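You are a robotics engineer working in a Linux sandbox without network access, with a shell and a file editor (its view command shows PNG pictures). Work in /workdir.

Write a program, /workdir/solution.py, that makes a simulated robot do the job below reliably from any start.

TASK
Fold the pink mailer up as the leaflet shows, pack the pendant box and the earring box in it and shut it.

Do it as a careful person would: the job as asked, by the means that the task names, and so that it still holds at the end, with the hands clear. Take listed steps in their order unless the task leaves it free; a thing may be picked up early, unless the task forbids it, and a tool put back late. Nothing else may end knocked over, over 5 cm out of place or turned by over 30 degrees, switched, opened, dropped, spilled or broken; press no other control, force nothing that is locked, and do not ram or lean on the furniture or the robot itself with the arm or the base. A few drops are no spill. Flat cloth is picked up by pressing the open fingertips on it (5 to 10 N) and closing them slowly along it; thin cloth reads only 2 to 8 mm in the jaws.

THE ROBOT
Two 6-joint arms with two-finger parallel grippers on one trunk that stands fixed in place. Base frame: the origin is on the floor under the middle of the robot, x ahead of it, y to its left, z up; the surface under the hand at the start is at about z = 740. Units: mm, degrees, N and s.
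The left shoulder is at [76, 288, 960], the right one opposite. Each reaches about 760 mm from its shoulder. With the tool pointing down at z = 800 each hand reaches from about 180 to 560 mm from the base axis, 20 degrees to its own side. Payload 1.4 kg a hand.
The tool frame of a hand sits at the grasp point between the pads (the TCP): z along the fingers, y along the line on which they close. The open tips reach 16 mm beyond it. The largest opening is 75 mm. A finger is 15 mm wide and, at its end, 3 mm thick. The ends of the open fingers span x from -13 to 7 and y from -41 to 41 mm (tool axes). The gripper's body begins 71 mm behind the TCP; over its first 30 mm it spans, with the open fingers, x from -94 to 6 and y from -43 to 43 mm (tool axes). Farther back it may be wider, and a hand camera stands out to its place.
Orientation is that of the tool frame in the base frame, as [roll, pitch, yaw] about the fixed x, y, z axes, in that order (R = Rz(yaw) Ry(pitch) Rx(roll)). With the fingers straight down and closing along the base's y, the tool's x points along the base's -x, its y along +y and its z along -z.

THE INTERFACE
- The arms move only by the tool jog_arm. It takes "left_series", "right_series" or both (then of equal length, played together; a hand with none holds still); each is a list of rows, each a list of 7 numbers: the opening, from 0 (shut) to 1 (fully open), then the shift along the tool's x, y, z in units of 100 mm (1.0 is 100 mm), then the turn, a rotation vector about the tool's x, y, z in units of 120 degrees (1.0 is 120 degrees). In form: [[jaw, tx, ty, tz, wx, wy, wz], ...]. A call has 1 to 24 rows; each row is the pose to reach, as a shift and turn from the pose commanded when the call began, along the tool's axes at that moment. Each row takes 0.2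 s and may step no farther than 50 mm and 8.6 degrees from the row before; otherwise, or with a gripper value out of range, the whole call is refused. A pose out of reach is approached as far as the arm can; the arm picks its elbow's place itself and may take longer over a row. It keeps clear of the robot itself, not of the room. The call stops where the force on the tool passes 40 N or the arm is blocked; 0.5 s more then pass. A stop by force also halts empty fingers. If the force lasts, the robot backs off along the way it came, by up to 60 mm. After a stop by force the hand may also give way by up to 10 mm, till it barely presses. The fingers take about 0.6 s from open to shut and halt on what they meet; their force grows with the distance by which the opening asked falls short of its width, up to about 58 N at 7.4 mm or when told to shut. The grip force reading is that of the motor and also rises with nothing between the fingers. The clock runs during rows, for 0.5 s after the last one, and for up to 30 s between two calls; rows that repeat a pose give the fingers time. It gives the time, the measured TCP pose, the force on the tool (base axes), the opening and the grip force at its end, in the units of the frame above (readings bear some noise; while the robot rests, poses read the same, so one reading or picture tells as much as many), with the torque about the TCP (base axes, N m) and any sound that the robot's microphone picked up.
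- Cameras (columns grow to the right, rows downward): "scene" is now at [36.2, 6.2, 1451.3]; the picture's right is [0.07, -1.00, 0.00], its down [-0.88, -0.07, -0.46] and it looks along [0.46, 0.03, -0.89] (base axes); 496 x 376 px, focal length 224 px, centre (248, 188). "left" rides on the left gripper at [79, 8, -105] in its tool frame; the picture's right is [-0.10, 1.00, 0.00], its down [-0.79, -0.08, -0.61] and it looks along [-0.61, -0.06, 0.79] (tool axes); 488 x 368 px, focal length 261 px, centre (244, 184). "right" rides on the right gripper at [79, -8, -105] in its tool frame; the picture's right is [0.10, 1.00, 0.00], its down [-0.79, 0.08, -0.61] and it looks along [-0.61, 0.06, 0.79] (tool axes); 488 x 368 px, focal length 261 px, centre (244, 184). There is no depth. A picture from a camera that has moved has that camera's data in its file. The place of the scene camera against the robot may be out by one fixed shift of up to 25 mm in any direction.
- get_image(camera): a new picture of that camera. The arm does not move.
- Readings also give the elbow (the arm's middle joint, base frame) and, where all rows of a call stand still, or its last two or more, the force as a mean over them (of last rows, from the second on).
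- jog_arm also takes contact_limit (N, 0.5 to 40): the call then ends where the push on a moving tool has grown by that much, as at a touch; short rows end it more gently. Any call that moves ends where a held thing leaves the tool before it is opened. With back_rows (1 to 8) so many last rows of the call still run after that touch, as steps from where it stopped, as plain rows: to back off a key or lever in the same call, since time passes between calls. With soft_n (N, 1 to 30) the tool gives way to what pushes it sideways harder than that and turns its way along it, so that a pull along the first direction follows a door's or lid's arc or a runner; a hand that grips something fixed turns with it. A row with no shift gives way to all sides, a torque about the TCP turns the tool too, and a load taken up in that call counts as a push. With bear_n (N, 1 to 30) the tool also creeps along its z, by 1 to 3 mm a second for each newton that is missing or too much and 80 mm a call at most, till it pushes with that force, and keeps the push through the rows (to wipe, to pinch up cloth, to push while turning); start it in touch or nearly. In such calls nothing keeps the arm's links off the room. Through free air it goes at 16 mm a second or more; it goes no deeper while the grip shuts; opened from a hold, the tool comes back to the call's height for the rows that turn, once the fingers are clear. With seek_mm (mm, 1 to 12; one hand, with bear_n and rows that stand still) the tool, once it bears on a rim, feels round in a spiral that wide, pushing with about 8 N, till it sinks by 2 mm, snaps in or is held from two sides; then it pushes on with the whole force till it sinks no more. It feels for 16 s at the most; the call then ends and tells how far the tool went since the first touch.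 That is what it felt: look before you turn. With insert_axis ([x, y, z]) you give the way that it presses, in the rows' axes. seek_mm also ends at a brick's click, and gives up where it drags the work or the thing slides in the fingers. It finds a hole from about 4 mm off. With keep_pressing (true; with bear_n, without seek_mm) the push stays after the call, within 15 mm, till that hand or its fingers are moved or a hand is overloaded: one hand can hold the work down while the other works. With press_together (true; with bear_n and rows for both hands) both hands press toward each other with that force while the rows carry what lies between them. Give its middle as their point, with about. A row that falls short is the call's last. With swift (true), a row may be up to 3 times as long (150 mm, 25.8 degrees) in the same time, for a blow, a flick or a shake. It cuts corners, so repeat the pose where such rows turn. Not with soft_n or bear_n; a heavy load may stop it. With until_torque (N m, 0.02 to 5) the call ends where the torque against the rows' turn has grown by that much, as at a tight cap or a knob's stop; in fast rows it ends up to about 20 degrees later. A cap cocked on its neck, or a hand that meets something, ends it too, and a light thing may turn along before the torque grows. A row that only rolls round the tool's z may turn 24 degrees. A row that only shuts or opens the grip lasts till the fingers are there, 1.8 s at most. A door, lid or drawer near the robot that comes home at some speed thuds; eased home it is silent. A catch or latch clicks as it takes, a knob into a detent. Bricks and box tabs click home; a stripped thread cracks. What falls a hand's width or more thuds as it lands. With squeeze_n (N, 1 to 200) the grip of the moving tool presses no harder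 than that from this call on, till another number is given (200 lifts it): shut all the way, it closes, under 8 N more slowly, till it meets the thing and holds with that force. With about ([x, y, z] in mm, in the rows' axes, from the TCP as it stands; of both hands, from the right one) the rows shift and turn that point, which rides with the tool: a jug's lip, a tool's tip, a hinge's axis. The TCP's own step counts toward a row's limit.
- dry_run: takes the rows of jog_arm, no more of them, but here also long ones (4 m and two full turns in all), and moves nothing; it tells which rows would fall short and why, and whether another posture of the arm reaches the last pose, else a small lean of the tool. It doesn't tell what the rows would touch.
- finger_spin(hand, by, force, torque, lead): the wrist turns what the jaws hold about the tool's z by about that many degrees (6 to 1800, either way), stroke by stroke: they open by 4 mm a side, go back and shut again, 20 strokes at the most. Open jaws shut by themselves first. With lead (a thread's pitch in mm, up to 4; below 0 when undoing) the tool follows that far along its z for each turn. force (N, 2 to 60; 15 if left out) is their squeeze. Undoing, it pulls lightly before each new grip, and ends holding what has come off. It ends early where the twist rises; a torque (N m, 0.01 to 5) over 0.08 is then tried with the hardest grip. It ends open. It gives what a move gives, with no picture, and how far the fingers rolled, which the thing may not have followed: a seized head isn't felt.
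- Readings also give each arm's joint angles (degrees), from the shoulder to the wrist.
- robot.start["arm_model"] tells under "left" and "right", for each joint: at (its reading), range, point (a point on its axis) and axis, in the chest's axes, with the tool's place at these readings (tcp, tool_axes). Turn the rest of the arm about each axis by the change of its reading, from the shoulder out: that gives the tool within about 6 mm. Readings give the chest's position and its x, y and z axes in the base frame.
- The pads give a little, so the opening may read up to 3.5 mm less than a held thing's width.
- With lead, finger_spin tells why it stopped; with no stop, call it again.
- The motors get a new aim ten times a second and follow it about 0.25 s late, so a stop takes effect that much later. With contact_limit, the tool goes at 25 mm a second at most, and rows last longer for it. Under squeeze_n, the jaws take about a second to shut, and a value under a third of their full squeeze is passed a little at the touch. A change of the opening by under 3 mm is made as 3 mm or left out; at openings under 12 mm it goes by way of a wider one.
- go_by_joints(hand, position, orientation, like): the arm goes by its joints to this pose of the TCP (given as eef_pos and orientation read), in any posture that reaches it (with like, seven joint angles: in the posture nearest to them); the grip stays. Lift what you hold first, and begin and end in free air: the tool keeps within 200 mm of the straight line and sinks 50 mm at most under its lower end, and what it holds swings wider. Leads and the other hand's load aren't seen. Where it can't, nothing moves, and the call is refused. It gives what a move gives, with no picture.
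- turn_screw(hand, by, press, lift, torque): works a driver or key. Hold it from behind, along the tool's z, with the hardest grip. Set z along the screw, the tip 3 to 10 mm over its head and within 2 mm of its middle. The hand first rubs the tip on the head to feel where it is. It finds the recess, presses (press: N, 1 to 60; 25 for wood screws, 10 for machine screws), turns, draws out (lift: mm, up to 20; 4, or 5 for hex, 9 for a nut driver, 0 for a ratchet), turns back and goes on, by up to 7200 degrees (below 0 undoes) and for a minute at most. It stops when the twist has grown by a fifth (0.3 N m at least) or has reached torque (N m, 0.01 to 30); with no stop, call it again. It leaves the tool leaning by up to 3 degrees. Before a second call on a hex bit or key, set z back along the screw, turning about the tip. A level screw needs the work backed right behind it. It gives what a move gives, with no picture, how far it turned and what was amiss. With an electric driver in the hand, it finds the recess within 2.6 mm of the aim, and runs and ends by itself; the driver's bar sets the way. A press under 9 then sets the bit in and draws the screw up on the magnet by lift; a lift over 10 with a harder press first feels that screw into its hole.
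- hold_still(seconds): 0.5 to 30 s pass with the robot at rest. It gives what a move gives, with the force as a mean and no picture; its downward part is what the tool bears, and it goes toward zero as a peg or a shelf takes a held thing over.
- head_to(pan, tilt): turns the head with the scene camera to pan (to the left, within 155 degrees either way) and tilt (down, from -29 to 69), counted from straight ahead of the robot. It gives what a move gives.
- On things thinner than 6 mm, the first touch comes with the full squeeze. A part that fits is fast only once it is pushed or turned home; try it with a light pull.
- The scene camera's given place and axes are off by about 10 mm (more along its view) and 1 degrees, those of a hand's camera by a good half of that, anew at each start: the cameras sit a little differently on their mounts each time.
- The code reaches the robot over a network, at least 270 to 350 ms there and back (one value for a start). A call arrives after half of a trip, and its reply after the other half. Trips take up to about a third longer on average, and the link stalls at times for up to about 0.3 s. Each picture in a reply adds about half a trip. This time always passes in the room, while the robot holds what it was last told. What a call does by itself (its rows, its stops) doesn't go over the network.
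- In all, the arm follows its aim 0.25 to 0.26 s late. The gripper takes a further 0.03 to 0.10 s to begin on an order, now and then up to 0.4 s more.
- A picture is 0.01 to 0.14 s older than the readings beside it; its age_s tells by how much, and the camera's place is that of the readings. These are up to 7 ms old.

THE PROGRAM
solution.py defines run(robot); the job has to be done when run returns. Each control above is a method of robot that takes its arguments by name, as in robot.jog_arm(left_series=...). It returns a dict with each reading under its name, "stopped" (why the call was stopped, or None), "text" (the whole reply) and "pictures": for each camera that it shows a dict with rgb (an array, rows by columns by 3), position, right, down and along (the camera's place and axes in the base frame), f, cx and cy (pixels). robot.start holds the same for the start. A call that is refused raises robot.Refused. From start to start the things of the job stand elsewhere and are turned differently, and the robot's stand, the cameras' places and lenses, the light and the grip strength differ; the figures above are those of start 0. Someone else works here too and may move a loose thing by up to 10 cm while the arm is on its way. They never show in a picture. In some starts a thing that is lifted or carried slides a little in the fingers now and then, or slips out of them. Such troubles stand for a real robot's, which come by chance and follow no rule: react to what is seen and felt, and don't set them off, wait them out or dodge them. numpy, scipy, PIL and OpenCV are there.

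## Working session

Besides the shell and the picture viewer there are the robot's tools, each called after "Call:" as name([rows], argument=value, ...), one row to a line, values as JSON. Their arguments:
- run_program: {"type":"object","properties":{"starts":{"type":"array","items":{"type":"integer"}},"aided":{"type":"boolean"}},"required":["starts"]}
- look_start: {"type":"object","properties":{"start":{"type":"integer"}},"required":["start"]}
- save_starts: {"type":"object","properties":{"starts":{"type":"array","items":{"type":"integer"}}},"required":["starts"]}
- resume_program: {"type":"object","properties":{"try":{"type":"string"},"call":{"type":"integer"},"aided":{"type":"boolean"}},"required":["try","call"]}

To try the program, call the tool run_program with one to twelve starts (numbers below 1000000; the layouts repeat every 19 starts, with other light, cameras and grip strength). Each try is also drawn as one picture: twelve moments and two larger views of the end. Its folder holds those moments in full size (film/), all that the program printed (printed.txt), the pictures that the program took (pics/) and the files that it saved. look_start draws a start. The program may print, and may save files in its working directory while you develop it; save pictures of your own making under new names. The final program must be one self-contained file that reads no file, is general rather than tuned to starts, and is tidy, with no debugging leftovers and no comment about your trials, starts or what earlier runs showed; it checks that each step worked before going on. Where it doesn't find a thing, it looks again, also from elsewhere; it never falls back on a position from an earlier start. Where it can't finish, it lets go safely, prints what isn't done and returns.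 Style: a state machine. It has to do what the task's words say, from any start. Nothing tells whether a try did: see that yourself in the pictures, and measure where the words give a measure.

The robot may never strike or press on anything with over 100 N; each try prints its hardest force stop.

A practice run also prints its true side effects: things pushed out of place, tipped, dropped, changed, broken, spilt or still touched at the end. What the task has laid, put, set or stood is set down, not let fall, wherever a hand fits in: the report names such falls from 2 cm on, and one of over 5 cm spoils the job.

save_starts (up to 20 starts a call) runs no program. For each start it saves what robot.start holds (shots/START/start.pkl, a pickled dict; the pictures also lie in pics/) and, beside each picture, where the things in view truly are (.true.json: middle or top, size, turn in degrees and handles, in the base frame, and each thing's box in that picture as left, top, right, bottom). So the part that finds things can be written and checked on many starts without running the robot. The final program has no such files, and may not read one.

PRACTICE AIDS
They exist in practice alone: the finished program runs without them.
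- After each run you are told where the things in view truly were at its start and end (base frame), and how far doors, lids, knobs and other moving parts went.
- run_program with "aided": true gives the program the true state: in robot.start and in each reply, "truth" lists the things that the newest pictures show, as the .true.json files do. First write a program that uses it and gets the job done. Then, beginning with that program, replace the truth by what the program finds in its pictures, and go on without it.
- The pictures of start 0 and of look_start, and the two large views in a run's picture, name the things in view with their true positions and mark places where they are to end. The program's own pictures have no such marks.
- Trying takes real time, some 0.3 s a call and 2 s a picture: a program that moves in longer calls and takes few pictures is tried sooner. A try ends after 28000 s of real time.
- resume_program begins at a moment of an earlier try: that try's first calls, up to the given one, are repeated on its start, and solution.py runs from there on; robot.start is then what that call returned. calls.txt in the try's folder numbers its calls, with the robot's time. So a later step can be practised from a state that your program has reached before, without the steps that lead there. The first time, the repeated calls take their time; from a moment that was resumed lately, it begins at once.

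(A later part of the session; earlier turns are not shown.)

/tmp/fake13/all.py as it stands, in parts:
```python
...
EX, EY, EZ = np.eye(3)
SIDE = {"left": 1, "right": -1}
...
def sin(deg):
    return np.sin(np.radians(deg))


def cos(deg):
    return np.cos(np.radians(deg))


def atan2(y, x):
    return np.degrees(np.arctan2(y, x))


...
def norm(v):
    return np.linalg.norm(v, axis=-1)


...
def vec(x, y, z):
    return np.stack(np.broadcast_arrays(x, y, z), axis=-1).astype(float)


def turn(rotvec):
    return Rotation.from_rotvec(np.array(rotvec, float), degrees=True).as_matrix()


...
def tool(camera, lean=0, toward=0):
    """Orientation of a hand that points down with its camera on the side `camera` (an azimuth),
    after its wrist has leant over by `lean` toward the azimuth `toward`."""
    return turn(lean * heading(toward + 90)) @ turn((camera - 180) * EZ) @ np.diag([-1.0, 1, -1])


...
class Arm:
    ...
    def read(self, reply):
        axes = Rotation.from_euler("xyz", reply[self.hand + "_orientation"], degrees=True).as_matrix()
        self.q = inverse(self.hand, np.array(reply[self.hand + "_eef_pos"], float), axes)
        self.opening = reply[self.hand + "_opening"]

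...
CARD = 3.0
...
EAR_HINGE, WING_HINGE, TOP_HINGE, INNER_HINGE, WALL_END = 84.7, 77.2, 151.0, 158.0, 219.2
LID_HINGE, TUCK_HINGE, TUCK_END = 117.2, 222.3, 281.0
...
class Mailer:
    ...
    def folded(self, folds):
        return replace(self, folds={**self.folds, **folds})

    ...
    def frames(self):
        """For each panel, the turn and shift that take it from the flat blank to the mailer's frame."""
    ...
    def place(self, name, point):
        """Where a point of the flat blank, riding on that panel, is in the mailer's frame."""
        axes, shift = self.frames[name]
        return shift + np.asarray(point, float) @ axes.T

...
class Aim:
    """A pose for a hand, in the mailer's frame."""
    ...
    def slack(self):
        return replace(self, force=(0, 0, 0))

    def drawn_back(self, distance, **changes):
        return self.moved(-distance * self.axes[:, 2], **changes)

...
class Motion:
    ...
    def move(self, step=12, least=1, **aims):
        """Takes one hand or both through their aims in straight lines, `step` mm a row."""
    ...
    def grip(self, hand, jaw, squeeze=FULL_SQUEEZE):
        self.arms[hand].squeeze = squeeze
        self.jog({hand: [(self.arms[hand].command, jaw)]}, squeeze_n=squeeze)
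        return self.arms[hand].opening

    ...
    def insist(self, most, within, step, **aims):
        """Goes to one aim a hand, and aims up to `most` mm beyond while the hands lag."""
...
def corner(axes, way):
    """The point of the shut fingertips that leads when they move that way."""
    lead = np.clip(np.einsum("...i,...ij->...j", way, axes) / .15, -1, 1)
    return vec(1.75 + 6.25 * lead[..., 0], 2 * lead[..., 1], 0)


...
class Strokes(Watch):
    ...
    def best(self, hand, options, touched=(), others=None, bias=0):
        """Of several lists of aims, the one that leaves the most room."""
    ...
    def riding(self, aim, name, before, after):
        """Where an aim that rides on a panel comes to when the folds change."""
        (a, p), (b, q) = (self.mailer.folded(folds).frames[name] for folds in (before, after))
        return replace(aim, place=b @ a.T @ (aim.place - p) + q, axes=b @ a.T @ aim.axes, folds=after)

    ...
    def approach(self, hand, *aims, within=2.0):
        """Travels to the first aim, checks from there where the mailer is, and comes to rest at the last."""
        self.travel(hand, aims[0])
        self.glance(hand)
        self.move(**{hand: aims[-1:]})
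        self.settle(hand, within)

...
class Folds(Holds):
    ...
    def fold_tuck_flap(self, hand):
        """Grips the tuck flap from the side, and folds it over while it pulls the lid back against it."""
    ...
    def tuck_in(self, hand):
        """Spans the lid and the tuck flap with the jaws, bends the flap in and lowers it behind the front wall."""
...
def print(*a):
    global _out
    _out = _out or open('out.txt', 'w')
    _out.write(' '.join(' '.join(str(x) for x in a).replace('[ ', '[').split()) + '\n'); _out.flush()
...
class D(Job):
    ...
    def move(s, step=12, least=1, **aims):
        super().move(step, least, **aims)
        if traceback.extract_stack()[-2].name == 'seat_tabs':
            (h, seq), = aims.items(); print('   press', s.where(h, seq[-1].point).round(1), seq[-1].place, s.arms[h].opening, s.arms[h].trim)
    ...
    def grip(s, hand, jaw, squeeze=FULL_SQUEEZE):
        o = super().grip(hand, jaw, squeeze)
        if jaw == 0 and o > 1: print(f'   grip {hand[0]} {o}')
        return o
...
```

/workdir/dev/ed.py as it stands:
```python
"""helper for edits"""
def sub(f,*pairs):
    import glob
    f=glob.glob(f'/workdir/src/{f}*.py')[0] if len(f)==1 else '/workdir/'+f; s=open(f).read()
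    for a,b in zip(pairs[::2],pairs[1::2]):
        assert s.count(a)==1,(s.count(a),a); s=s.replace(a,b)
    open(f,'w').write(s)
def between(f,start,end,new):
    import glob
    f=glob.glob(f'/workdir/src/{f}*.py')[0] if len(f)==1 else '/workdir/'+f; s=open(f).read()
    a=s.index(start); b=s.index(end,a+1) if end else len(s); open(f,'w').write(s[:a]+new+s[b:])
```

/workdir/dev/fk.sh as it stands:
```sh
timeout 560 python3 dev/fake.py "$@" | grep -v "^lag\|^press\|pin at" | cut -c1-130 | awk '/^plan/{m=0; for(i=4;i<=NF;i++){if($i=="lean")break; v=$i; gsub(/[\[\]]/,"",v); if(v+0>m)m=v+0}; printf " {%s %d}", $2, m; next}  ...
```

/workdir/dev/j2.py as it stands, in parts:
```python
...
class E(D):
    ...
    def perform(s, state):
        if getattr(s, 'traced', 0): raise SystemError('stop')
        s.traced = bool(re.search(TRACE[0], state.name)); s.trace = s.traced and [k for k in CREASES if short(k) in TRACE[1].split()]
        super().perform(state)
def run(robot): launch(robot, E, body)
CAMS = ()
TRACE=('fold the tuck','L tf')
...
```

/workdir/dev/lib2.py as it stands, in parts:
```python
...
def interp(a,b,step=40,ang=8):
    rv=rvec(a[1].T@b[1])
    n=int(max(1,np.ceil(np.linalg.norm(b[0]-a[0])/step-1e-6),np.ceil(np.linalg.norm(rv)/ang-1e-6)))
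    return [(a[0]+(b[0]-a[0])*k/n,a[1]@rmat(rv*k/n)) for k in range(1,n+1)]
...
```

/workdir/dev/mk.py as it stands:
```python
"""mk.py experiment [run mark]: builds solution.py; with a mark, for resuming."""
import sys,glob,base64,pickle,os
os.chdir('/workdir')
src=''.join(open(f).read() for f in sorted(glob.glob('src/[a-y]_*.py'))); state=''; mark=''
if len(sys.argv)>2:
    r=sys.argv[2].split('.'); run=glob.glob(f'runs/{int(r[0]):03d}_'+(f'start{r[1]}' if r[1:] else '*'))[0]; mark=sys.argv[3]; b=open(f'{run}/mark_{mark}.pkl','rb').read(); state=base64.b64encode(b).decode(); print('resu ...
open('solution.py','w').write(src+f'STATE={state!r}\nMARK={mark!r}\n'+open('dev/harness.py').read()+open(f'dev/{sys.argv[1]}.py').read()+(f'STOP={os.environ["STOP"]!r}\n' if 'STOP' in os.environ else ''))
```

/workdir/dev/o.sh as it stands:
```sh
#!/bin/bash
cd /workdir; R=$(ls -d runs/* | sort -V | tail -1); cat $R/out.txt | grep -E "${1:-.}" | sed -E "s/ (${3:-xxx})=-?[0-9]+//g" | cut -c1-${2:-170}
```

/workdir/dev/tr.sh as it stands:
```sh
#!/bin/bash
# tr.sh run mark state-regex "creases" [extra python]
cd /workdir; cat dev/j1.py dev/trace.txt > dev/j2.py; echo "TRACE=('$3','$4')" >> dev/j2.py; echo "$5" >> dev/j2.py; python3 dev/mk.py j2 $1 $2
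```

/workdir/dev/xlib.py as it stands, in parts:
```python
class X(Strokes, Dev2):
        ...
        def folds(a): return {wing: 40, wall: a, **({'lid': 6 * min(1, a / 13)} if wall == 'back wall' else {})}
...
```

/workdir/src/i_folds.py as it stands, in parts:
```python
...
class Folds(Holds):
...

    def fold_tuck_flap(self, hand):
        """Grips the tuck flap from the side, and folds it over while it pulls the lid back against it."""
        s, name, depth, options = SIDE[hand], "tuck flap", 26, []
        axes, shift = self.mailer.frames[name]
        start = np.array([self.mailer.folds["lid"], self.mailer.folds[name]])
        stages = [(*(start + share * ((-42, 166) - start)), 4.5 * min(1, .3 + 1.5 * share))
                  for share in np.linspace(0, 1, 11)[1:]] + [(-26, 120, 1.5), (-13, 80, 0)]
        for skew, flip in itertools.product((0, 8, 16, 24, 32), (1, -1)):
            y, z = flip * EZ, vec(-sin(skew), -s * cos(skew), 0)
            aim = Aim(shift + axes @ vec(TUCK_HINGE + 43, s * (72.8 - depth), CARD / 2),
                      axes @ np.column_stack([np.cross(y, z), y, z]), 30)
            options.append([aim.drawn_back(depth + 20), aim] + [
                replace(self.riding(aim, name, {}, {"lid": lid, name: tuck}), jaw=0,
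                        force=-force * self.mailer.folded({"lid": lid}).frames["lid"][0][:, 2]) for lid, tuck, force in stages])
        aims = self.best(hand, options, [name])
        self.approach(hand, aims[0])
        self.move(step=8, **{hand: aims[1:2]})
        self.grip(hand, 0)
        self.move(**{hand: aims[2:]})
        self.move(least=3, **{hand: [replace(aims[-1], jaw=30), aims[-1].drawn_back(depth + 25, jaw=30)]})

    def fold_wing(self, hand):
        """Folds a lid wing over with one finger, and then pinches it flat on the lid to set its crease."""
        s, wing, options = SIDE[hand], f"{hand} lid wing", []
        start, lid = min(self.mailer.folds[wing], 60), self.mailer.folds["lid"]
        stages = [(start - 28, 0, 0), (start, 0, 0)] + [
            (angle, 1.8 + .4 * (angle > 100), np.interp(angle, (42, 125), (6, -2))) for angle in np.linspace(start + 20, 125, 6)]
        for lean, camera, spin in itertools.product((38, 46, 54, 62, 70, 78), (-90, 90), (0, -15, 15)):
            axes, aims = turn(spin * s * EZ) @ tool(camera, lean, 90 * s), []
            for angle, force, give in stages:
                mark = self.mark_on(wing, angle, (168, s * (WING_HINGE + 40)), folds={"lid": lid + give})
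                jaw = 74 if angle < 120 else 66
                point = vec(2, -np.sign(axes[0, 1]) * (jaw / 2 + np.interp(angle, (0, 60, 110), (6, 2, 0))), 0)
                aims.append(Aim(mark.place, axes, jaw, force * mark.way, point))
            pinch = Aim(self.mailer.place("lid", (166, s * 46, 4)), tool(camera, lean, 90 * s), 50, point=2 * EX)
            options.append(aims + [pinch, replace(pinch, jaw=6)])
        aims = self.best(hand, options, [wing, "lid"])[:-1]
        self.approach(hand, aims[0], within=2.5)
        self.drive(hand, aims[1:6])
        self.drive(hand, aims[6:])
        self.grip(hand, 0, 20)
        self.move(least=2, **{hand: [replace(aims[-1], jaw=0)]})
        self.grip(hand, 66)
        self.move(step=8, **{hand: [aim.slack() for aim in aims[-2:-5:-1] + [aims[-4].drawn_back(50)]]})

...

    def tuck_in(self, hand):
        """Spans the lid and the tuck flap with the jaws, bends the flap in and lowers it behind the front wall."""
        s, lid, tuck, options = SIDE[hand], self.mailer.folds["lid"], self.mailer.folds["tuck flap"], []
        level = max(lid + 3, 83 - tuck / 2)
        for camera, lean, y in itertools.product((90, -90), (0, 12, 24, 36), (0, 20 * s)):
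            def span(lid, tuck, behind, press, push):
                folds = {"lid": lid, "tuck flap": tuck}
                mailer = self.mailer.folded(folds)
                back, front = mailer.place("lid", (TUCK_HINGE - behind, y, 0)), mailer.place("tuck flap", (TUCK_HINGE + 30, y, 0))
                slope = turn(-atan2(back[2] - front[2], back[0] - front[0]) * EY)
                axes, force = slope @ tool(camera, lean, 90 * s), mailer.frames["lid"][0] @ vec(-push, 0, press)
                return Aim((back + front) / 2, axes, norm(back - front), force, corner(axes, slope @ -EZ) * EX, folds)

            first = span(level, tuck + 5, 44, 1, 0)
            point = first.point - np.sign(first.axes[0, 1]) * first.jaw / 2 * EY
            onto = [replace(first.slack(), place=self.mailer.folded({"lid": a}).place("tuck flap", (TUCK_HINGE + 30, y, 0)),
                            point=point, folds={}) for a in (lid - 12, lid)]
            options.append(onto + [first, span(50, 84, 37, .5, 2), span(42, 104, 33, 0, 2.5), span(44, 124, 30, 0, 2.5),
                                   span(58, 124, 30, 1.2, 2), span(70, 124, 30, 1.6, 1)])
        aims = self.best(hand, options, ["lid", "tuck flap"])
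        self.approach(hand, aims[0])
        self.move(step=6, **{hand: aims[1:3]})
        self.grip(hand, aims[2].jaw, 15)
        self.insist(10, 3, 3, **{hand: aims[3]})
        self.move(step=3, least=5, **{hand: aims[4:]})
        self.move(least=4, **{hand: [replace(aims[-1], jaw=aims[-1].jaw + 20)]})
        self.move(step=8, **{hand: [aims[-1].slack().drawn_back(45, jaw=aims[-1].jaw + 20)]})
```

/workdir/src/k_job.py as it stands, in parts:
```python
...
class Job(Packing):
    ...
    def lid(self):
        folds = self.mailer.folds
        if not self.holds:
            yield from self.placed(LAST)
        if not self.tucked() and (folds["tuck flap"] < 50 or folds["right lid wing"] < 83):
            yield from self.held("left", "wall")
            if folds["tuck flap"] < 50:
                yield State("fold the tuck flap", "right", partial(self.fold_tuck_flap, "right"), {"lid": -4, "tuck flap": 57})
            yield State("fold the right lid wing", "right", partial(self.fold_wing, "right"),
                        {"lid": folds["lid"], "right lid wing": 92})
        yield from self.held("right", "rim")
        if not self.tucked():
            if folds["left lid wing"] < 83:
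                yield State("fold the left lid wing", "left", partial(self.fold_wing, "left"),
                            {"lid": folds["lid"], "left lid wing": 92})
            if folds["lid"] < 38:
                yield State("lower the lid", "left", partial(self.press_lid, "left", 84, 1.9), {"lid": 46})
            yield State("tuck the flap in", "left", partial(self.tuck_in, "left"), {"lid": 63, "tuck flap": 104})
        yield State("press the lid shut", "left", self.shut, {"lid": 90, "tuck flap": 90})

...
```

```bash
cd /workdir && python3 - <<'E'
exec(open('dev/ed.py').read())
between('i', "    def fold_tuck_flap", "    def fold_wing", '''    def fold_tuck_flap(self, hand):
        """Grips the tuck flap from the side, and folds it over while it pulls the lid back against it."""
        s, name, depth, options = SIDE[hand], "tuck flap", 26, []
        axes, shift = self.mailer.frames[name]
        start = np.array([self.mailer.folds["lid"], self.mailer.folds[name]])
        stages = [(*(start + share * ((-58, 162) - start)), 5 * min(1, .3 + 1.5 * share))
                  for share in np.linspace(0, 1, 10)[1:]] + [(-36, 115, 1.5), (-16, 76, 0), (6, 70, -1), (-6, 72, 0)]
        for skew, flip in itertools.product((-3, 0, 4, 8, 16, 24), (1, -1)):
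            y, z = flip * EZ, vec(-sin(skew), -s * cos(skew), 0)
            aim = Aim(shift + axes @ vec(TUCK_HINGE + 40, s * (72.8 - depth), CARD / 2),
                      axes @ np.column_stack([np.cross(y, z), y, z]), 30)
            options.append([aim.drawn_back(depth + 20), aim] + [
                replace(self.riding(aim, name, {}, {"lid": lid, name: tuck}), jaw=0,
                        force=-force * self.mailer.folded({"lid": lid}).frames["lid"][0][:, 2]) for lid, tuck, force in stages])
        aims = self.best(hand, options, [name, "lid", f"{hand} lid wing"])
        self.approach(hand, aims[0])
        self.move(step=8, **{hand: aims[1:2]})
        self.grip(hand, 0)
        self.move(**{hand: aims[2:]})
        self.move(least=3, **{hand: [replace(aims[-1], jaw=30), aims[-1].drawn_back(depth + 25, jaw=30)]})

''')
E
dev/tr.sh 110.13 31 "fold the tuck" "L tf bw" "CAMS=('scene','left')"
```

```text
resume 110_start13 call 474
```

Call:
resume_program(try="110_start13", call=474, aided=true)

```text
start 13: the program ran to its end; ended at 1254 s after 57 calls; force stops 0; side effects: mailer left side is still touched; mailer left inner is still touched; picture: runs/114_start13/film.png
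truly, at the start (base frame, mm): pink mailer middle [338.0, 166.0, 741.0], turned -113.0 degrees; pendant box middle [403.0, -161.0, 757.0], turned 126.0 degrees; pink mailer inside top [342.0, 164.0, 743.0], turned -113.0 degrees; earring box middle [487.0, -99.0, 757.0], turned 126.0 degrees; pink mailer front wall middle [260.0, 200.0, 741.0], turned to 0.0 degrees (shut 90.0, open 0.0); pink mailer left outer wall middle [386.0, 276.0, 741.0], turned to -0.0 degrees (shut 90.0, open 0.0); pink mailer left front ear middle [304.0, 299.0, 741.0], turned to -0.0 degrees (shut 90.0, open 0.0); pink mailer back wall middle [417.0, 132.0, 741.0], turned to -0.0 degrees (shut 90.0, open 0.0); pink mailer left wall top middle [400.0, 308.0, 741.0], turned to 0.0 degrees (shut 90.0, open 0.0); pink mailer left back ear middle [459.0, 232.0, 741.0], turned to 0.0 degrees (shut 90.0, open 0.0); pink mailer right front ear middle [218.0, 100.0, 741.0], turned to -0.0 degrees (shut 90.0, open 0.0); pink mailer right outer wall middle [291.0, 56.0, 741.0], turned to -0.0 degrees (shut 90.0, open 0.0); pink mailer left inner wall middle [414.0, 339.0, 741.0], turned to 0.0 degrees (shut 90.0, open 0.0); pink mailer right back ear middle [372.0, 33.0, 741.0], turned to 0.0 degrees (shut 90.0, open 0.0); pink mailer right wall top middle [277.0, 24.0, 741.0], turned to 0.0 degrees (shut 90.0, open 0.0); pink mailer lid middle [494.0, 98.0, 741.0], turned to -0.0 degrees (shut 90.0, open 0.0)
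truly, at the end (base frame, mm): pink mailer middle [415.0, 118.0, 742.0], turned -87.0 degrees; pendant box middle [421.0, 148.0, 752.0], turned 94.0 degrees; pink mailer inside top [419.0, 118.0, 743.0], turned -87.0 degrees; earring box middle [427.0, 85.0, 752.0], turned 92.0 degrees; pink mailer left wall top middle [411.0, 203.0, 805.0], turned to 82.5 degrees (shut 90.0, open 0.0); pink mailer left front ear middle [381.0, 201.0, 772.0], turned to 89.5 degrees (shut 90.0, open 0.0); pink mailer left inner wall middle [411.0, 200.0, 774.0], turned to 97.8 degrees (shut 90.0, open 0.0); pink mailer left outer wall middle [411.0, 206.0, 773.0], turned to 89.7 degrees (shut 90.0, open 0.0); pink mailer right lid wing middle [481.0, 21.0, 857.0], turned to -7.7 degrees (shut 90.0, open 0.0); pink mailer front wall middle [361.0, 115.0, 773.0], turned to 89.5 degrees (shut 90.0, open 0.0); pink mailer left lid wing middle [469.0, 221.0, 857.0], turned to -2.4 degrees (shut 90.0, open 0.0); pink mailer tuck flap middle [452.0, 120.0, 921.0], turned to 70.3 degrees (shut 90.0, open 0.0); pink mailer back wall middle [469.0, 120.0, 773.0], turned to 90.5 degrees (shut 90.0, open 0.0); pink mailer right wall top middle [419.0, 33.0, 805.0], turned to 80.2 degrees (shut 90.0, open 0.0); pink mailer lid middle [473.0, 121.0, 857.0], turned to -5.5 degrees (shut 90.0, open 0.0); pink mailer right inner wall middle [419.0, 36.0, 775.0], turned to 99.1 degrees (shut 90.0, open 0.0)
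truly, parts that move: pink mailer front wall turns from 90 (shut) to 0 (open) degrees: 0 at the start, 0 to 89.5 on the way, 89.5 at the end; pink mailer left outer wall turns from 90 (shut) to 0 (open) degrees: -0 at the start, -0 to 89.7 on the way, 89.7 at the end; pink mailer left front ear turns from 90 (shut) to 0 (open) degrees: -0 at the start, -0 to 89.5 on the way, 89.5 at the end; pink mailer back wall turns from 90 (shut) to 0 (open) degrees: -0 at the start, -0 to 90.5 on the way, 90.5 at the end; pink mailer left wall top turns from 90 (shut) to 0 (open) degrees: 0 at the start, 0 to 82.7 on the way, 82.5 at the end; pink mailer left back ear turns from 90 (shut) to 0 (open) degrees: 0 at the start, 0 to 0 on the way, 0 at the end; pink mailer right front ear turns from 90 (shut) to 0 (open) degrees: -0 at the start, -0 to -0 on the way, -0 at the end; pink mailer right outer wall turns from 90 (shut) to 0 (open) degrees: -0 at the start, -0 to -0 on the way, -0 at the end
```

```bash
cd /workdir && dev/o.sh . 200
```

```text
31 fold the tuck flap [call 474 t 1199 cpu 0]
plan r cost [1 2 2 1 0 0 0 3 12 14 23 9 1 18 4] lean 90 to -90 cam 0
glance 0.000/3 at [409. 110. 1.] off [-6.8 1.3 -0. ]
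~ 480 r tip [62. -92. 210.] aim [63. -93. 210.] jaw 30 m [7. -1. -0.] bw=89 L=-0 tf=0
~ 483 r tip [61. -47. 211.] aim [63. -47. 210.] jaw 30 m [7. -1. -0.] bw=89 L=-0 tf=0
grip r 2.1
~ 486 r tip [61. -47. 209.] aim [63. -47. 210.] jaw 2 m [7. -1. -0.] bw=90 L=0 tf=-4
~ 489 r tip [65. -49. 209.] aim [66. -47. 208.] jaw 2 m [7. -1. -0.] bw=89 L=-4 tf=12
~ 492 r tip [67. -49. 205.] aim [68. -47. 203.] jaw 2 m [7. -1. -0.] bw=87 L=-6 tf=27
~ 495 r tip [70. -49. 199.] aim [72. -47. 196.] jaw 2 m [7. -1. -0.] bw=86 L=-11 tf=46
~ 498 r tip [76. -49. 191.] aim [75. -47. 186.] jaw 2 m [7. -1. 0.] bw=85 L=-16 tf=65
~ 501 r tip [80. -49. 180.] aim [79. -47. 174.] jaw 2 m [7. -1. 0.] bw=85 L=-22 tf=84
~ 504 r tip [87. -49. 166.] aim [84. -47. 160.] jaw 2 m [7. -1. 0.] bw=85 L=-30 tf=103
~ 507 r tip [93. -49. 152.] aim [90. -47. 145.] jaw 2 m [7. -1. -0.] bw=85 L=-35 tf=121
~ 510 r tip [101. -49. 136.] aim [97. -47. 128.] jaw 2 m [7. -1. -0.] bw=86 L=-42 tf=139
~ 513 r tip [109. -49. 119.] aim [104. -47. 111.] jaw 2 m [7. -1. -0.] bw=86 L=-49 tf=157
~ 516 r tip [80. -48. 159.] aim [76. -47. 157.] jaw 2 m [7. -1. -0.] bw=88 L=-32 tf=113
~ 519 r tip [50. -47. 185.] aim [48. -47. 186.] jaw 2 m [7. -1. -0.] bw=90 L=-14 tf=75
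~ 522 r tip [ 8. -47. 178.] aim [ 4. -47. 179.] jaw 2 m [7. -1. -0.] bw=90 L=5 tf=70
~ 525 r tip [32. -49. 185.] aim [28. -47. 185.] jaw 2 m [7. -1. -0.] bw=90 L=-6 tf=70
~ 528 r tip [30. -48. 191.] aim [28. -47. 185.] jaw 30 m [7. -1. -0.] bw=90 L=-6 tf=70
~ 531 r tip [27. -98. 186.] aim [28. -98. 185.] jaw 30 m [7. -1. -0.] bw=90 L=-6 tf=70
STOPPED
END cpu 1 wall 54 calls 531
```

```bash
cd /workdir && python3 - <<'E'
exec(open('dev/ed.py').read())
sub('i', "[(-36, 115, 1.5), (-16, 76, 0), (6, 70, -1), (-6, 72, 0)]", "[(-36, 125, 2), (-16, 98, 0), (4, 92, -1), (-6, 90, 0)]")
E
dev/tr.sh 110.13 31 "fold the tuck" "L tf bw" "CAMS=('scene','left')"
```

```text
resume 110_start13 call 474
```

Call:
resume_program(try="110_start13", call=474, aided=true)

```text
start 13: the program ran to its end; ended at 1199 s after 1 calls; force stops 0; side effects: mailer left side is still touched; mailer left inner is still touched; picture: runs/115_start13/film.png
truly, at the start (base frame, mm): pink mailer middle [338.0, 166.0, 741.0], turned -113.0 degrees; pendant box middle [403.0, -161.0, 757.0], turned 126.0 degrees; pink mailer inside top [342.0, 164.0, 743.0], turned -113.0 degrees; earring box middle [487.0, -99.0, 757.0], turned 126.0 degrees; pink mailer front wall middle [260.0, 200.0, 741.0], turned to 0.0 degrees (shut 90.0, open 0.0); pink mailer left outer wall middle [386.0, 276.0, 741.0], turned to -0.0 degrees (shut 90.0, open 0.0); pink mailer left front ear middle [304.0, 299.0, 741.0], turned to -0.0 degrees (shut 90.0, open 0.0); pink mailer back wall middle [417.0, 132.0, 741.0], turned to -0.0 degrees (shut 90.0, open 0.0); pink mailer left wall top middle [400.0, 308.0, 741.0], turned to 0.0 degrees (shut 90.0, open 0.0); pink mailer left back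 ear middle [459.0, 232.0, 741.0], turned to 0.0 degrees (shut 90.0, open 0.0); pink mailer right front ear middle [218.0, 100.0, 741.0], turned to -0.0 degrees (shut 90.0, open 0.0); pink mailer right outer wall middle [291.0, 56.0, 741.0], turned to -0.0 degrees (shut 90.0, open 0.0); pink mailer left inner wall middle [414.0, 339.0, 741.0], turned to 0.0 degrees (shut 90.0, open 0.0); pink mailer right back ear middle [372.0, 33.0, 741.0], turned to 0.0 degrees (shut 90.0, open 0.0); pink mailer right wall top middle [277.0, 24.0, 741.0], turned to 0.0 degrees (shut 90.0, open 0.0); pink mailer lid middle [494.0, 98.0, 741.0], turned to -0.0 degrees (shut 90.0, open 0.0)
truly, at the end (base frame, mm): pink mailer middle [415.0, 118.0, 742.0], turned -87.0 degrees; pendant box middle [421.0, 149.0, 752.0], turned 94.0 degrees; pink mailer inside top [419.0, 118.0, 743.0], turned -87.0 degrees; earring box middle [427.0, 86.0, 752.0], turned 92.0 degrees; pink mailer left wall top middle [410.0, 203.0, 805.0], turned to 82.7 degrees (shut 90.0, open 0.0); pink mailer left front ear middle [380.0, 202.0, 772.0], turned to 89.5 degrees (shut 90.0, open 0.0); pink mailer left inner wall middle [411.0, 200.0, 774.0], turned to 97.7 degrees (shut 90.0, open 0.0); pink mailer left outer wall middle [410.0, 207.0, 773.0], turned to 89.7 degrees (shut 90.0, open 0.0); pink mailer front wall middle [360.0, 115.0, 773.0], turned to 89.4 degrees (shut 90.0, open 0.0); pink mailer left lid wing middle [466.0, 221.0, 857.0], turned to -2.4 degrees (shut 90.0, open 0.0); pink mailer back wall middle [469.0, 121.0, 773.0], turned to 89.4 degrees (shut 90.0, open 0.0); pink mailer lid middle [470.0, 121.0, 857.0], turned to -0.2 degrees (shut 90.0, open 0.0); pink mailer right inner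 wall middle [419.0, 37.0, 775.0], turned to 99.1 degrees (shut 90.0, open 0.0); pink mailer right wall top middle [419.0, 33.0, 805.0], turned to 80.2 degrees (shut 90.0, open 0.0); pink mailer tuck flap middle [471.0, 121.0, 937.0], turned to 0.2 degrees (shut 90.0, open 0.0); pink mailer right lid wing middle [475.0, 21.0, 857.0], turned to 0.0 degrees (shut 90.0, open 0.0)
truly, parts that move: pink mailer front wall turns from 90 (shut) to 0 (open) degrees: 0 at the start, 0 to 89.4 on the way, 89.4 at the end; pink mailer left outer wall turns from 90 (shut) to 0 (open) degrees: -0 at the start, -0 to 89.7 on the way, 89.7 at the end; pink mailer left front ear turns from 90 (shut) to 0 (open) degrees: -0 at the start, -0 to 89.5 on the way, 89.5 at the end; pink mailer back wall turns from 90 (shut) to 0 (open) degrees: -0 at the start, -0 to 89.4 on the way, 89.4 at the end; pink mailer left wall top turns from 90 (shut) to 0 (open) degrees: 0 at the start, 0 to 82.7 on the way, 82.7 at the end; pink mailer left back ear turns from 90 (shut) to 0 (open) degrees: 0 at the start, 0 to 0 on the way, 0 at the end; pink mailer right front ear turns from 90 (shut) to 0 (open) degrees: -0 at the start, -0 to -0 on the way, -0 at the end; pink mailer right outer wall turns from 90 (shut) to 0 (open) degrees: -0 at the start, -0 to -0 on the way, -0 at the end
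```

```bash
cd /workdir && dev/o.sh . 200 | tail -10
```

```text
31 fold the tuck flap [call 474 t 1199 cpu 0]
plan r cost [ 2 4 3 1 1 1 2 8 13 12 18 14 10 999 999] lean 91 to -87 cam 3
!! ['perform', 'fold_tuck_flap', 'best', 'accept', 'accept']
Could not fold the tuck flap: the right hand has no room for its stroke.
relocate 0.004/37 at [413. 110. 2.] off [-2.6 0.9 0.5]
STOPPED
END cpu 0 wall 1 calls 475
```

```bash
cd /workdir && python3 - <<'E'
exec(open('dev/ed.py').read())
sub('i', "[(-36, 125, 2), (-16, 98, 0), (4, 92, -1), (-6, 90, 0)]", "[(-36, 125, 2), (-16, 96, 0), (-6, 86, -.5)]")
E
dev/fk.sh 110_start13 31 "tuck the"; dev/tr.sh 110.13 31 "fold the tuck" "L tf bw" "CAMS=('scene','left')"
```

```text
31 fold the tuck flap [call 474 t 0 cpu 1]
hold off left wall [-5.6 1.5 -4. ] {r 23}
hold off left wall [-4.8 2.5 -3.3]
32 fold the right lid wing [call 483 t 27 cpu 1]
hold off left wall [-4.8 2.5 -3.3] {r 24}
hold off left wall [-4.8 2.5 -3.3]
33 hold the right rim [call 498 t 54 cpu 2]
hold off left wall [-4.8 2.5 -3.3] {r 3}
34 fold the left lid wing [call 506 t 71 cpu 2] {l 8}
35 lower the lid [call 522 t 100 cpu 3] {l 0}
36 tuck the flap in [call 528 t 120 cpu 5]
STOPPED
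end calls 528 t 120 cpu 5resume 110_start13 call 474
```

```bash
cd /workdir && python3 - <<'E'
exec(open('dev/ed.py').read())
sub('dev/trace.txt', "if getattr(s, 'traced', 0): raise", "if getattr(s, 'traced', 0) and not ALL: raise", "CAMS = ()", "CAMS, ALL = (), False")
between('i', "    def tuck_in", "", '''    def tuck_in(self, hand):
        """Spans the lid and the tuck flap with the jaws, bends the flap in and lowers it behind the front wall."""
        s, lid, tuck, options = SIDE[hand], self.mailer.folds["lid"], self.mailer.folds["tuck flap"], []
        level = max(lid + 8, 85 - tuck / 2)
        for camera, lean, y in itertools.product((90, -90), (0, 12, 24, 36), (0, 20 * s)):
            def span(lid, tuck, behind, ahead, press, push):
                folds = {"lid": lid, "tuck flap": tuck}
                mailer = self.mailer.folded(folds)
                back = mailer.place("lid", (TUCK_HINGE - behind, y, 0))
                front = mailer.place("tuck flap", (TUCK_HINGE + ahead, y, 0))
                slope = turn(-atan2(back[2] - front[2], back[0] - front[0]) * EY)
                axes, force = slope @ tool(camera, lean, 90 * s), mailer.frames["lid"][0] @ vec(-push, 0, press)
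                return Aim((back + front) / 2, axes, norm(back - front), force, corner(axes, slope @ -EZ) * EX, folds)

            first = span(level, tuck + 5, 40, 40, 1, .5)
            point = first.point - np.sign(first.axes[0, 1]) * first.jaw / 2 * EY
            onto = [replace(first.slack(), place=self.mailer.folded({"lid": a}).place("tuck flap", (TUCK_HINGE + 40, y, 0)),
                            point=point, folds={}) for a in (lid - 12, lid)]
            options.append(onto + [first, span(level, max(tuck + 10, 90), 38, 37, 1, 2.5), span(46, 108, 35, 35, .3, 3),
                                   span(46, 124, 33, 33, .3, 3), span(58, 124, 32, 32, 1.2, 2.5), span(70, 124, 30, 30, 1.6, 1)])
        aims = self.best(hand, options, ["lid", "tuck flap"])
        self.approach(hand, aims[0])
        self.move(step=6, **{hand: aims[1:3]})
        self.grip(hand, aims[2].jaw, 15)
        for aim in aims[3:6]:
            self.insist(12, 3, 3, **{hand: aim})
        self.move(step=3, least=5, **{hand: aims[6:]})
        self.move(least=4, **{hand: [replace(aims[-1], jaw=aims[-1].jaw + 20)]})
        self.move(step=8, **{hand: [aims[-1].slack().drawn_back(45, jaw=aims[-1].jaw + 20)]})

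''')
sub('k', '{"lid": -4, "tuck flap": 57}', '{"lid": -10, "tuck flap": 75}', '"left", 84, 1.9), {"lid": 46}', '"left", 81, 1.9), {"lid": 42}', 'folds["lid"] < 38', 'folds["lid"] < 34')
E
dev/tr.sh 110.13 31 "tuck" "L tf" "CAMS=('scene','right'); ALL=1; REPEATS=1"
```

```text
resume 110_start13 call 474
```

Call:
resume_program(try="110_start13", call=474, aided=true)

```text
start 13: the program ran to its end; ended at 1375 s after 117 calls; force stops 0; side effects: mailer right roll is still touched; picture: runs/116_start13/film.png
truly, at the start (base frame, mm): pink mailer middle [338.0, 166.0, 741.0], turned -113.0 degrees; pendant box middle [403.0, -161.0, 757.0], turned 126.0 degrees; pink mailer inside top [342.0, 164.0, 743.0], turned -113.0 degrees; earring box middle [487.0, -99.0, 757.0], turned 126.0 degrees; pink mailer front wall middle [260.0, 200.0, 741.0], turned to 0.0 degrees (shut 90.0, open 0.0); pink mailer left outer wall middle [386.0, 276.0, 741.0], turned to -0.0 degrees (shut 90.0, open 0.0); pink mailer left front ear middle [304.0, 299.0, 741.0], turned to -0.0 degrees (shut 90.0, open 0.0); pink mailer back wall middle [417.0, 132.0, 741.0], turned to -0.0 degrees (shut 90.0, open 0.0); pink mailer left wall top middle [400.0, 308.0, 741.0], turned to 0.0 degrees (shut 90.0, open 0.0); pink mailer left back ear middle [459.0, 232.0, 741.0], turned to 0.0 degrees (shut 90.0, open 0.0); pink mailer right front ear middle [218.0, 100.0, 741.0], turned to -0.0 degrees (shut 90.0, open 0.0); pink mailer right outer wall middle [291.0, 56.0, 741.0], turned to -0.0 degrees (shut 90.0, open 0.0); pink mailer left inner wall middle [414.0, 339.0, 741.0], turned to 0.0 degrees (shut 90.0, open 0.0); pink mailer right back ear middle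 [372.0, 33.0, 741.0], turned to 0.0 degrees (shut 90.0, open 0.0); pink mailer right wall top middle [277.0, 24.0, 741.0], turned to 0.0 degrees (shut 90.0, open 0.0); pink mailer lid middle [494.0, 98.0, 741.0], turned to -0.0 degrees (shut 90.0, open 0.0)
truly, at the end (base frame, mm): pink mailer middle [408.0, 124.0, 741.0], turned -82.0 degrees; pendant box middle [411.0, 155.0, 752.0], turned 99.0 degrees; pink mailer inside top [412.0, 124.0, 743.0], turned -82.0 degrees; earring box middle [422.0, 92.0, 752.0], turned 97.0 degrees; pink mailer right wall top middle [419.0, 40.0, 805.0], turned to 85.2 degrees (shut 90.0, open 0.0); pink mailer right outer wall middle [420.0, 37.0, 773.0], turned to 90.4 degrees (shut 90.0, open 0.0); pink mailer right inner wall middle [419.0, 43.0, 774.0], turned to 95.0 degrees (shut 90.0, open 0.0); pink mailer right lid wing middle [444.0, 54.0, 855.0], turned to 96.9 degrees (shut 90.0, open 0.0); pink mailer front wall middle [354.0, 117.0, 773.0], turned to 89.7 degrees (shut 90.0, open 0.0); pink mailer back wall middle [461.0, 131.0, 773.0], turned to 90.7 degrees (shut 90.0, open 0.0); pink mailer lid middle [457.0, 130.0, 857.0], turned to 3.5 degrees (shut 90.0, open 0.0); pink mailer tuck flap middle [425.0, 126.0, 910.0], turned to 82.9 degrees (shut 90.0, open 0.0); order board middle [443.0, -131.0, 744.0], turned 126.0 degrees; pink mailer left inner wall middle [397.0, 205.0, 774.0], turned to 96.4 degrees (shut 90.0, open 0.0); pink mailer left wall top middle [397.0, 208.0, 805.0], turned to 82.9 degrees (shut 90.0, open 0.0); pink mailer left outer wall middle [396.0, 212.0, 773.0], turned to 89.6 degrees (shut 90.0, open 0.0)
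truly, parts that move: pink mailer front wall turns from 90 (shut) to 0 (open) degrees: 0 at the start, 0 to 89.7 on the way, 89.7 at the end; pink mailer left outer wall turns from 90 (shut) to 0 (open) degrees: -0 at the start, -0 to 90.4 on the way, 89.6 at the end; pink mailer left front ear turns from 90 (shut) to 0 (open) degrees: -0 at the start, -0 to 90 on the way, 89.5 at the end; pink mailer back wall turns from 90 (shut) to 0 (open) degrees: -0 at the start, -0 to 91.2 on the way, 90.7 at the end; pink mailer left wall top turns from 90 (shut) to 0 (open) degrees: 0 at the start, 0 to 83 on the way, 82.9 at the end; pink mailer left back ear turns from 90 (shut) to 0 (open) degrees: 0 at the start, 0 to 89.5 on the way, 89.5 at the end; pink mailer right front ear turns from 90 (shut) to 0 (open) degrees: -0 at the start, -0 to 89.5 on the way, 89.5 at the end; pink mailer right outer wall turns from 90 (shut) to 0 (open) degrees: -0 at the start, -0 to 90.4 on the way, 90.4 at the end
```

```bash
cd /workdir && dev/o.sh . 200 | tail -n +14
```

```text
~ 507 r tip [93. -48. 152.] aim [90. -47. 145.] jaw 2 m [7. -1. 0.] L=-35 tf=121
~ 510 r tip [101. -48. 135.] aim [97. -47. 128.] jaw 2 m [7. -1. 0.] L=-42 tf=140
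~ 513 r tip [110. -48. 118.] aim [104. -47. 111.] jaw 2 m [7. -1. 0.] L=-49 tf=158
~ 516 r tip [80. -48. 152.] aim [76. -47. 150.] jaw 2 m [7. -1. -0.] L=-32 tf=124
~ 519 r tip [44. -47. 173.] aim [44. -47. 173.] jaw 2 m [7. -1. -0.] L=-13 tf=94
~ 522 r tip [26. -47. 176.] aim [26. -47. 176.] jaw 2 m [7. -1. -0.] L=-4 tf=84
~ 525 r tip [22. -46. 179.] aim [26. -47. 176.] jaw 30 m [7. -1. -0.] L=-15 tf=85
~ 528 r tip [21. -97. 176.] aim [26. -98. 176.] jaw 30 m [7. -1. -0.] L=-15 tf=85
look 0.001/43 0.000/30 at [413. 107. 2.] off [-3.1 -1.9 0.3] L=-16 tf=87 lw=-3 rw=0
32 fold the right lid wing [call 532 t 1259 cpu 3]
plan r cost [0 0 0 0 0 0 0 1 20 25] lean 78 to -105 cam -105
grip r 6.0
look 0.000/44 0.000/42 at [413. 108. 2.] off [-3.6 -1.9 0.5] L=-18 tf=86 lw=-3 rw=103(97)
33 hold the right rim [call 552 t 1302 cpu 5]
plan r cost [3] lean 52 to -90 cam 180
34 fold the left lid wing [call 561 t 1320 cpu 5]
plan l cost [0 0 0 0 0 0 0 3 7 7] lean 46 to 105 cam -75
glance 0.000/25 at [414. 109. 2.] off [-2.6 -3. 0.4]
look 0.146/47 0.131/38 at [406. 114. 6.] off [-2.6 -0.2 -0.2] L=-5(4) tf=85 lw=90(14) rw=103(97)
!! ['perform', 'inspect', 'look', 'look']
Could not see how the mailer stands: the mailer does not look as expected.
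relocate 0.003/31 at [406. 114. 6.] off [-2.6 -0.2 -0.2]
look 0.000/38 0.000/37 0.001/37 at [405. 113. 6.] off [-3.4 -0.8 -0.4] L=4 tf=85 lw=19(14) rw=97
35 fold the left lid wing [call 591 t 1374 cpu 11]
STOPPED
END cpu 10 wall 138 calls 591
```

```bash
cd /workdir && dev/tr.sh 116.13 34 "left lid wing" "L tf lw" "CAMS=('scene','right')"
```

```text
resume 116_start13 call 561
```

Call:
resume_program(try="116_start13", call=561, aided=true)

```text
start 13: the program ran to its end; ended at 1379 s after 58 calls; force stops 0; side effects: mailer right roll is still touched; picture: runs/117_start13/film.png
truly, at the start (base frame, mm): pink mailer middle [338.0, 166.0, 741.0], turned -113.0 degrees; pendant box middle [403.0, -161.0, 757.0], turned 126.0 degrees; pink mailer inside top [342.0, 164.0, 743.0], turned -113.0 degrees; earring box middle [487.0, -99.0, 757.0], turned 126.0 degrees; pink mailer front wall middle [260.0, 200.0, 741.0], turned to 0.0 degrees (shut 90.0, open 0.0); pink mailer left outer wall middle [386.0, 276.0, 741.0], turned to -0.0 degrees (shut 90.0, open 0.0); pink mailer left front ear middle [304.0, 299.0, 741.0], turned to -0.0 degrees (shut 90.0, open 0.0); pink mailer back wall middle [417.0, 132.0, 741.0], turned to -0.0 degrees (shut 90.0, open 0.0); pink mailer left wall top middle [400.0, 308.0, 741.0], turned to 0.0 degrees (shut 90.0, open 0.0); pink mailer left back ear middle [459.0, 232.0, 741.0], turned to 0.0 degrees (shut 90.0, open 0.0); pink mailer right front ear middle [218.0, 100.0, 741.0], turned to -0.0 degrees (shut 90.0, open 0.0); pink mailer right outer wall middle [291.0, 56.0, 741.0], turned to -0.0 degrees (shut 90.0, open 0.0); pink mailer left inner wall middle [414.0, 339.0, 741.0],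 turned to 0.0 degrees (shut 90.0, open 0.0); pink mailer right back ear middle [372.0, 33.0, 741.0], turned to 0.0 degrees (shut 90.0, open 0.0); pink mailer right wall top middle [277.0, 24.0, 741.0], turned to 0.0 degrees (shut 90.0, open 0.0); pink mailer lid middle [494.0, 98.0, 741.0], turned to -0.0 degrees (shut 90.0, open 0.0)
truly, at the end (base frame, mm): pink mailer middle [416.0, 122.0, 741.0], turned -87.0 degrees; pendant box middle [421.0, 153.0, 752.0], turned 94.0 degrees; pink mailer inside top [420.0, 122.0, 743.0], turned -87.0 degrees; earring box middle [427.0, 89.0, 752.0], turned 92.0 degrees; pink mailer right wall top middle [420.0, 38.0, 805.0], turned to 84.1 degrees (shut 90.0, open 0.0); pink mailer right outer wall middle [420.0, 34.0, 773.0], turned to 90.4 degrees (shut 90.0, open 0.0); pink mailer right inner wall middle [420.0, 41.0, 774.0], turned to 96.1 degrees (shut 90.0, open 0.0); pink mailer left lid wing middle [459.0, 197.0, 861.0], turned to 100.7 degrees (shut 90.0, open 0.0); pink mailer right lid wing middle [466.0, 50.0, 861.0], turned to 97.1 degrees (shut 90.0, open 0.0); pink mailer front wall middle [361.0, 119.0, 773.0], turned to 89.7 degrees (shut 90.0, open 0.0); pink mailer back wall middle [470.0, 125.0, 773.0], turned to 89.1 degrees (shut 90.0, open 0.0); pink mailer left wall top middle [411.0, 207.0, 805.0], turned to 82.9 degrees (shut 90.0, open 0.0); pink mailer lid middle [484.0, 126.0, 855.0], turned to -14.6 degrees (shut 90.0, open 0.0); pink mailer tuck flap middle [473.0, 125.0, 916.0], turned to 82.9 degrees (shut 90.0, open 0.0); pink mailer left back ear middle [442.0, 209.0, 772.0], turned to 89.5 degrees (shut 90.0, open 0.0); pink mailer left outer wall middle [411.0, 210.0, 773.0], turned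 to 89.6 degrees (shut 90.0, open 0.0)
truly, parts that move: pink mailer front wall turns from 90 (shut) to 0 (open) degrees: 0 at the start, 0 to 89.7 on the way, 89.7 at the end; pink mailer left outer wall turns from 90 (shut) to 0 (open) degrees: -0 at the start, -0 to 90.4 on the way, 89.6 at the end; pink mailer left front ear turns from 90 (shut) to 0 (open) degrees: -0 at the start, -0 to 90 on the way, 89.5 at the end; pink mailer back wall turns from 90 (shut) to 0 (open) degrees: -0 at the start, -0 to 91.1 on the way, 89.1 at the end; pink mailer left wall top turns from 90 (shut) to 0 (open) degrees: 0 at the start, 0 to 83 on the way, 82.9 at the end; pink mailer left back ear turns from 90 (shut) to 0 (open) degrees: 0 at the start, 0 to 89.5 on the way, 89.5 at the end; pink mailer right front ear turns from 90 (shut) to 0 (open) degrees: -0 at the start, -0 to -0 on the way, -0 at the end; pink mailer right outer wall turns from 90 (shut) to 0 (open) degrees: -0 at the start, -0 to 90.4 on the way, 90.4 at the end
```

```bash
cd /workdir && dev/o.sh . 200; cat > dev/last.py <<'E'
"""last.py cam [from] [step] [x0 y0 x1 y1]: montage of the last run's pictures"""
import glob,cv2,numpy as np,sys
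run=sorted(glob.glob('/workdir/runs/*_*'))[-1]; a=sys.argv[1:]
fs=sorted(glob.glob(f'{run}/pics/*{a[0]}.png'),key=lambda f:int(f.split('/')[-1].split('_')[0]))[int(a[1]) if a[1:] else 0::int(a[2]) if a[2:] else 1][:9]
x0,y0,x1,y1=map(int,a[3:7]) if a[3:] else (0,0,488,368)
ims=[cv2.resize(np.uint8(np.clip(cv2.imread(f)[y0:y1,x0:x1]*1.3,0,255)),(380,380*(y1-y0)//(x1-x0))) for f in fs]
ims+=[0*ims[0]]*(-len(ims)%3); print(len(fs))
cv2.imwrite('/workdir/v/a.png',np.vstack([np.hstack(ims[i:i+3]) for i in range(0,len(ims),3)]))
E
python3 dev/last.py scene 0 1 150 100 330 240
```

```text
34 fold the left lid wing [call 561 t 1320 cpu 0]
plan l cost [0 0 0 0 0 0 0 3 7 7] lean 46 to 105 cam -75
glance 0.000/25 at [414. 109. 2.] off [-2.5 -3.2 0.5]
~ 567 l tip [130. 124. 101.] aim [132. 123. 105.] jaw 74 m [2. 2. -0.] L=-17 tf=83 lw=-2
~ 571 l tip [117. 130. 110.] aim [114. 130. 110.] jaw 74 m [3. 3. -0.] L=-13 tf=83 lw=5
~ 574 l tip [91. 126. 113.] aim [95. 128. 115.] jaw 74 m [2. 3. -0.] L=-6 tf=83 lw=21
~ 577 l tip [80. 121. 116.] aim [80. 121. 118.] jaw 74 m [2. 2. 0.] L=-6 tf=83 lw=31
~ 580 l tip [77. 116. 122.] aim [71. 110. 121.] jaw 74 m [2. 2. 0.] L=-3 tf=83 lw=34
~ 583 l tip [74. 113. 123.] aim [71. 110. 121.] jaw 74 m [1. 1. 0.] L=-2 tf=83 lw=36
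~ 586 l tip [73. 112. 122.] aim [71. 110. 121.] jaw 74 m [1. 1. 0.] L=-1 tf=83 lw=40
~ 589 l tip [67. 95. 124.] aim [67. 96. 123.] jaw 74 m [1. 1. 0.] L=-4 tf=83 lw=78
~ 592 l tip [69. 80. 125.] aim [68. 80. 124.] jaw 74 m [1. 1. 0.] L=-16 tf=83 lw=108
~ 595 l tip [71. 63. 125.] aim [71. 65. 123.] jaw 66 m [1. 3. 0.] L=-20 tf=83 lw=130
~ 598 l tip [66. 47. 113.] aim [67. 47. 110.] jaw 50 m [1. 3. 0.] L=-20 tf=83 lw=140
grip l 6.9
~ 601 l tip [58. 47. 113.] aim [67. 47. 110.] jaw 7 m [2. 3. -0.] L=-3 tf=83 lw=172
~ 604 l tip [58. 47. 113.] aim [67. 47. 110.] jaw 7 m [2. 3. -0.] L=-3 tf=83 lw=172
~ 607 l tip [67. 47. 113.] aim [67. 47. 110.] jaw 66 m [2. 3. -0.] L=-12 tf=83 lw=138
~ 610 l tip [71. 65. 125.] aim [71. 65. 123.] jaw 66 m [2. 3. -0.] L=-15 tf=83 lw=132
~ 613 l tip [69. 80. 126.] aim [68. 80. 124.] jaw 74 m [2. 3. -0.] L=-15 tf=83 lw=112
~ 616 l tip [67. 94. 124.] aim [67. 96. 123.] jaw 74 m [2. 3. -0.] L=-15 tf=83 lw=101
~ 619 l tip [58. 129. 159.] aim [57. 130. 158.] jaw 74 m [2. 3. -0.] L=-15 tf=83 lw=101
STOPPED
END cpu 1 wall 40 calls 619
9
```

View /workdir/v/a.png

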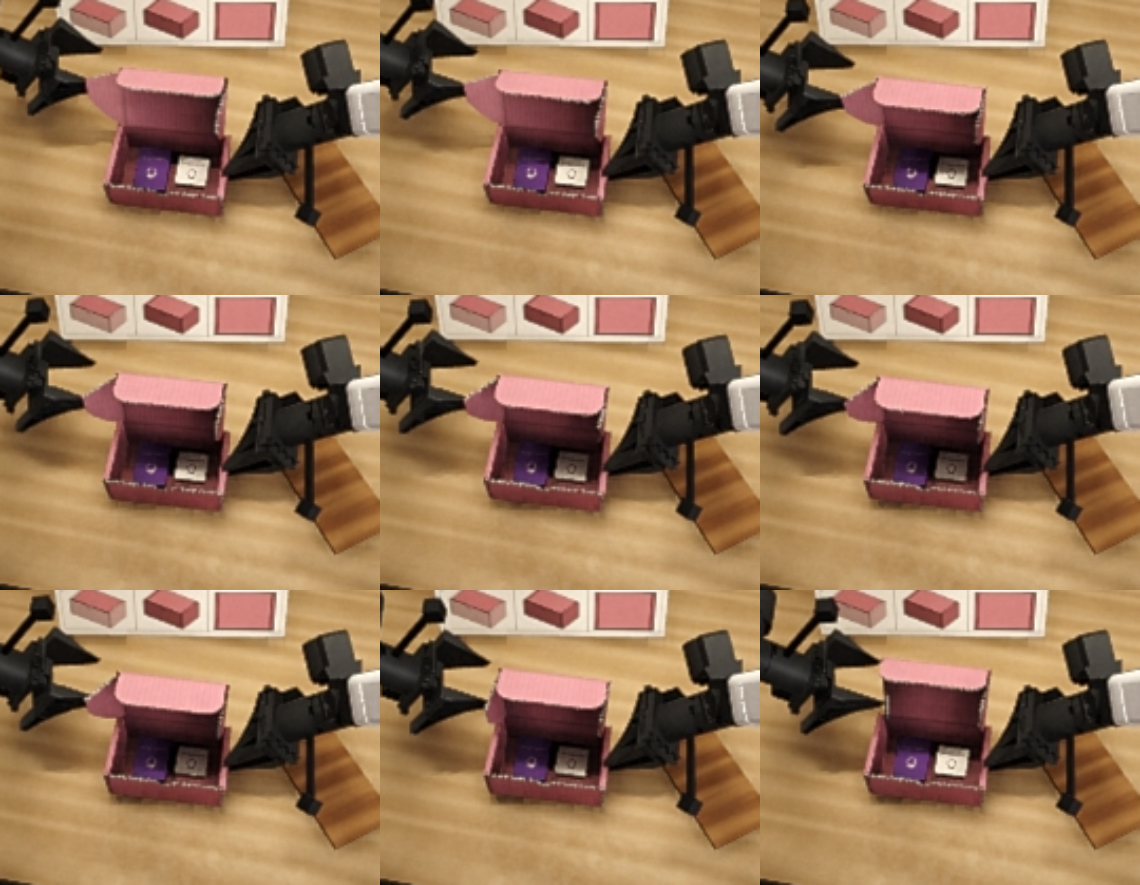

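```bash
cd /workdir && python3 - <<'E'
exec(open('dev/ed.py').read())
sub('i', "np.interp(angle, (42, 125), (6, -2))", "np.interp(angle, (20, 70, 125), (13, 11, -4))", "(168, s * (WING_HINGE + 40))", "(165, s * (WING_HINGE + 39))")
sub('k', '{"lid": -10, "tuck flap": 75}', '{"lid": -15, "tuck flap": 85}')
E
dev/tr.sh 116.13 34 "tuck" "L tf" "CAMS=('scene','right'); ALL=1; REPEATS=2"
```

```text
resume 116_start13 call 561
```

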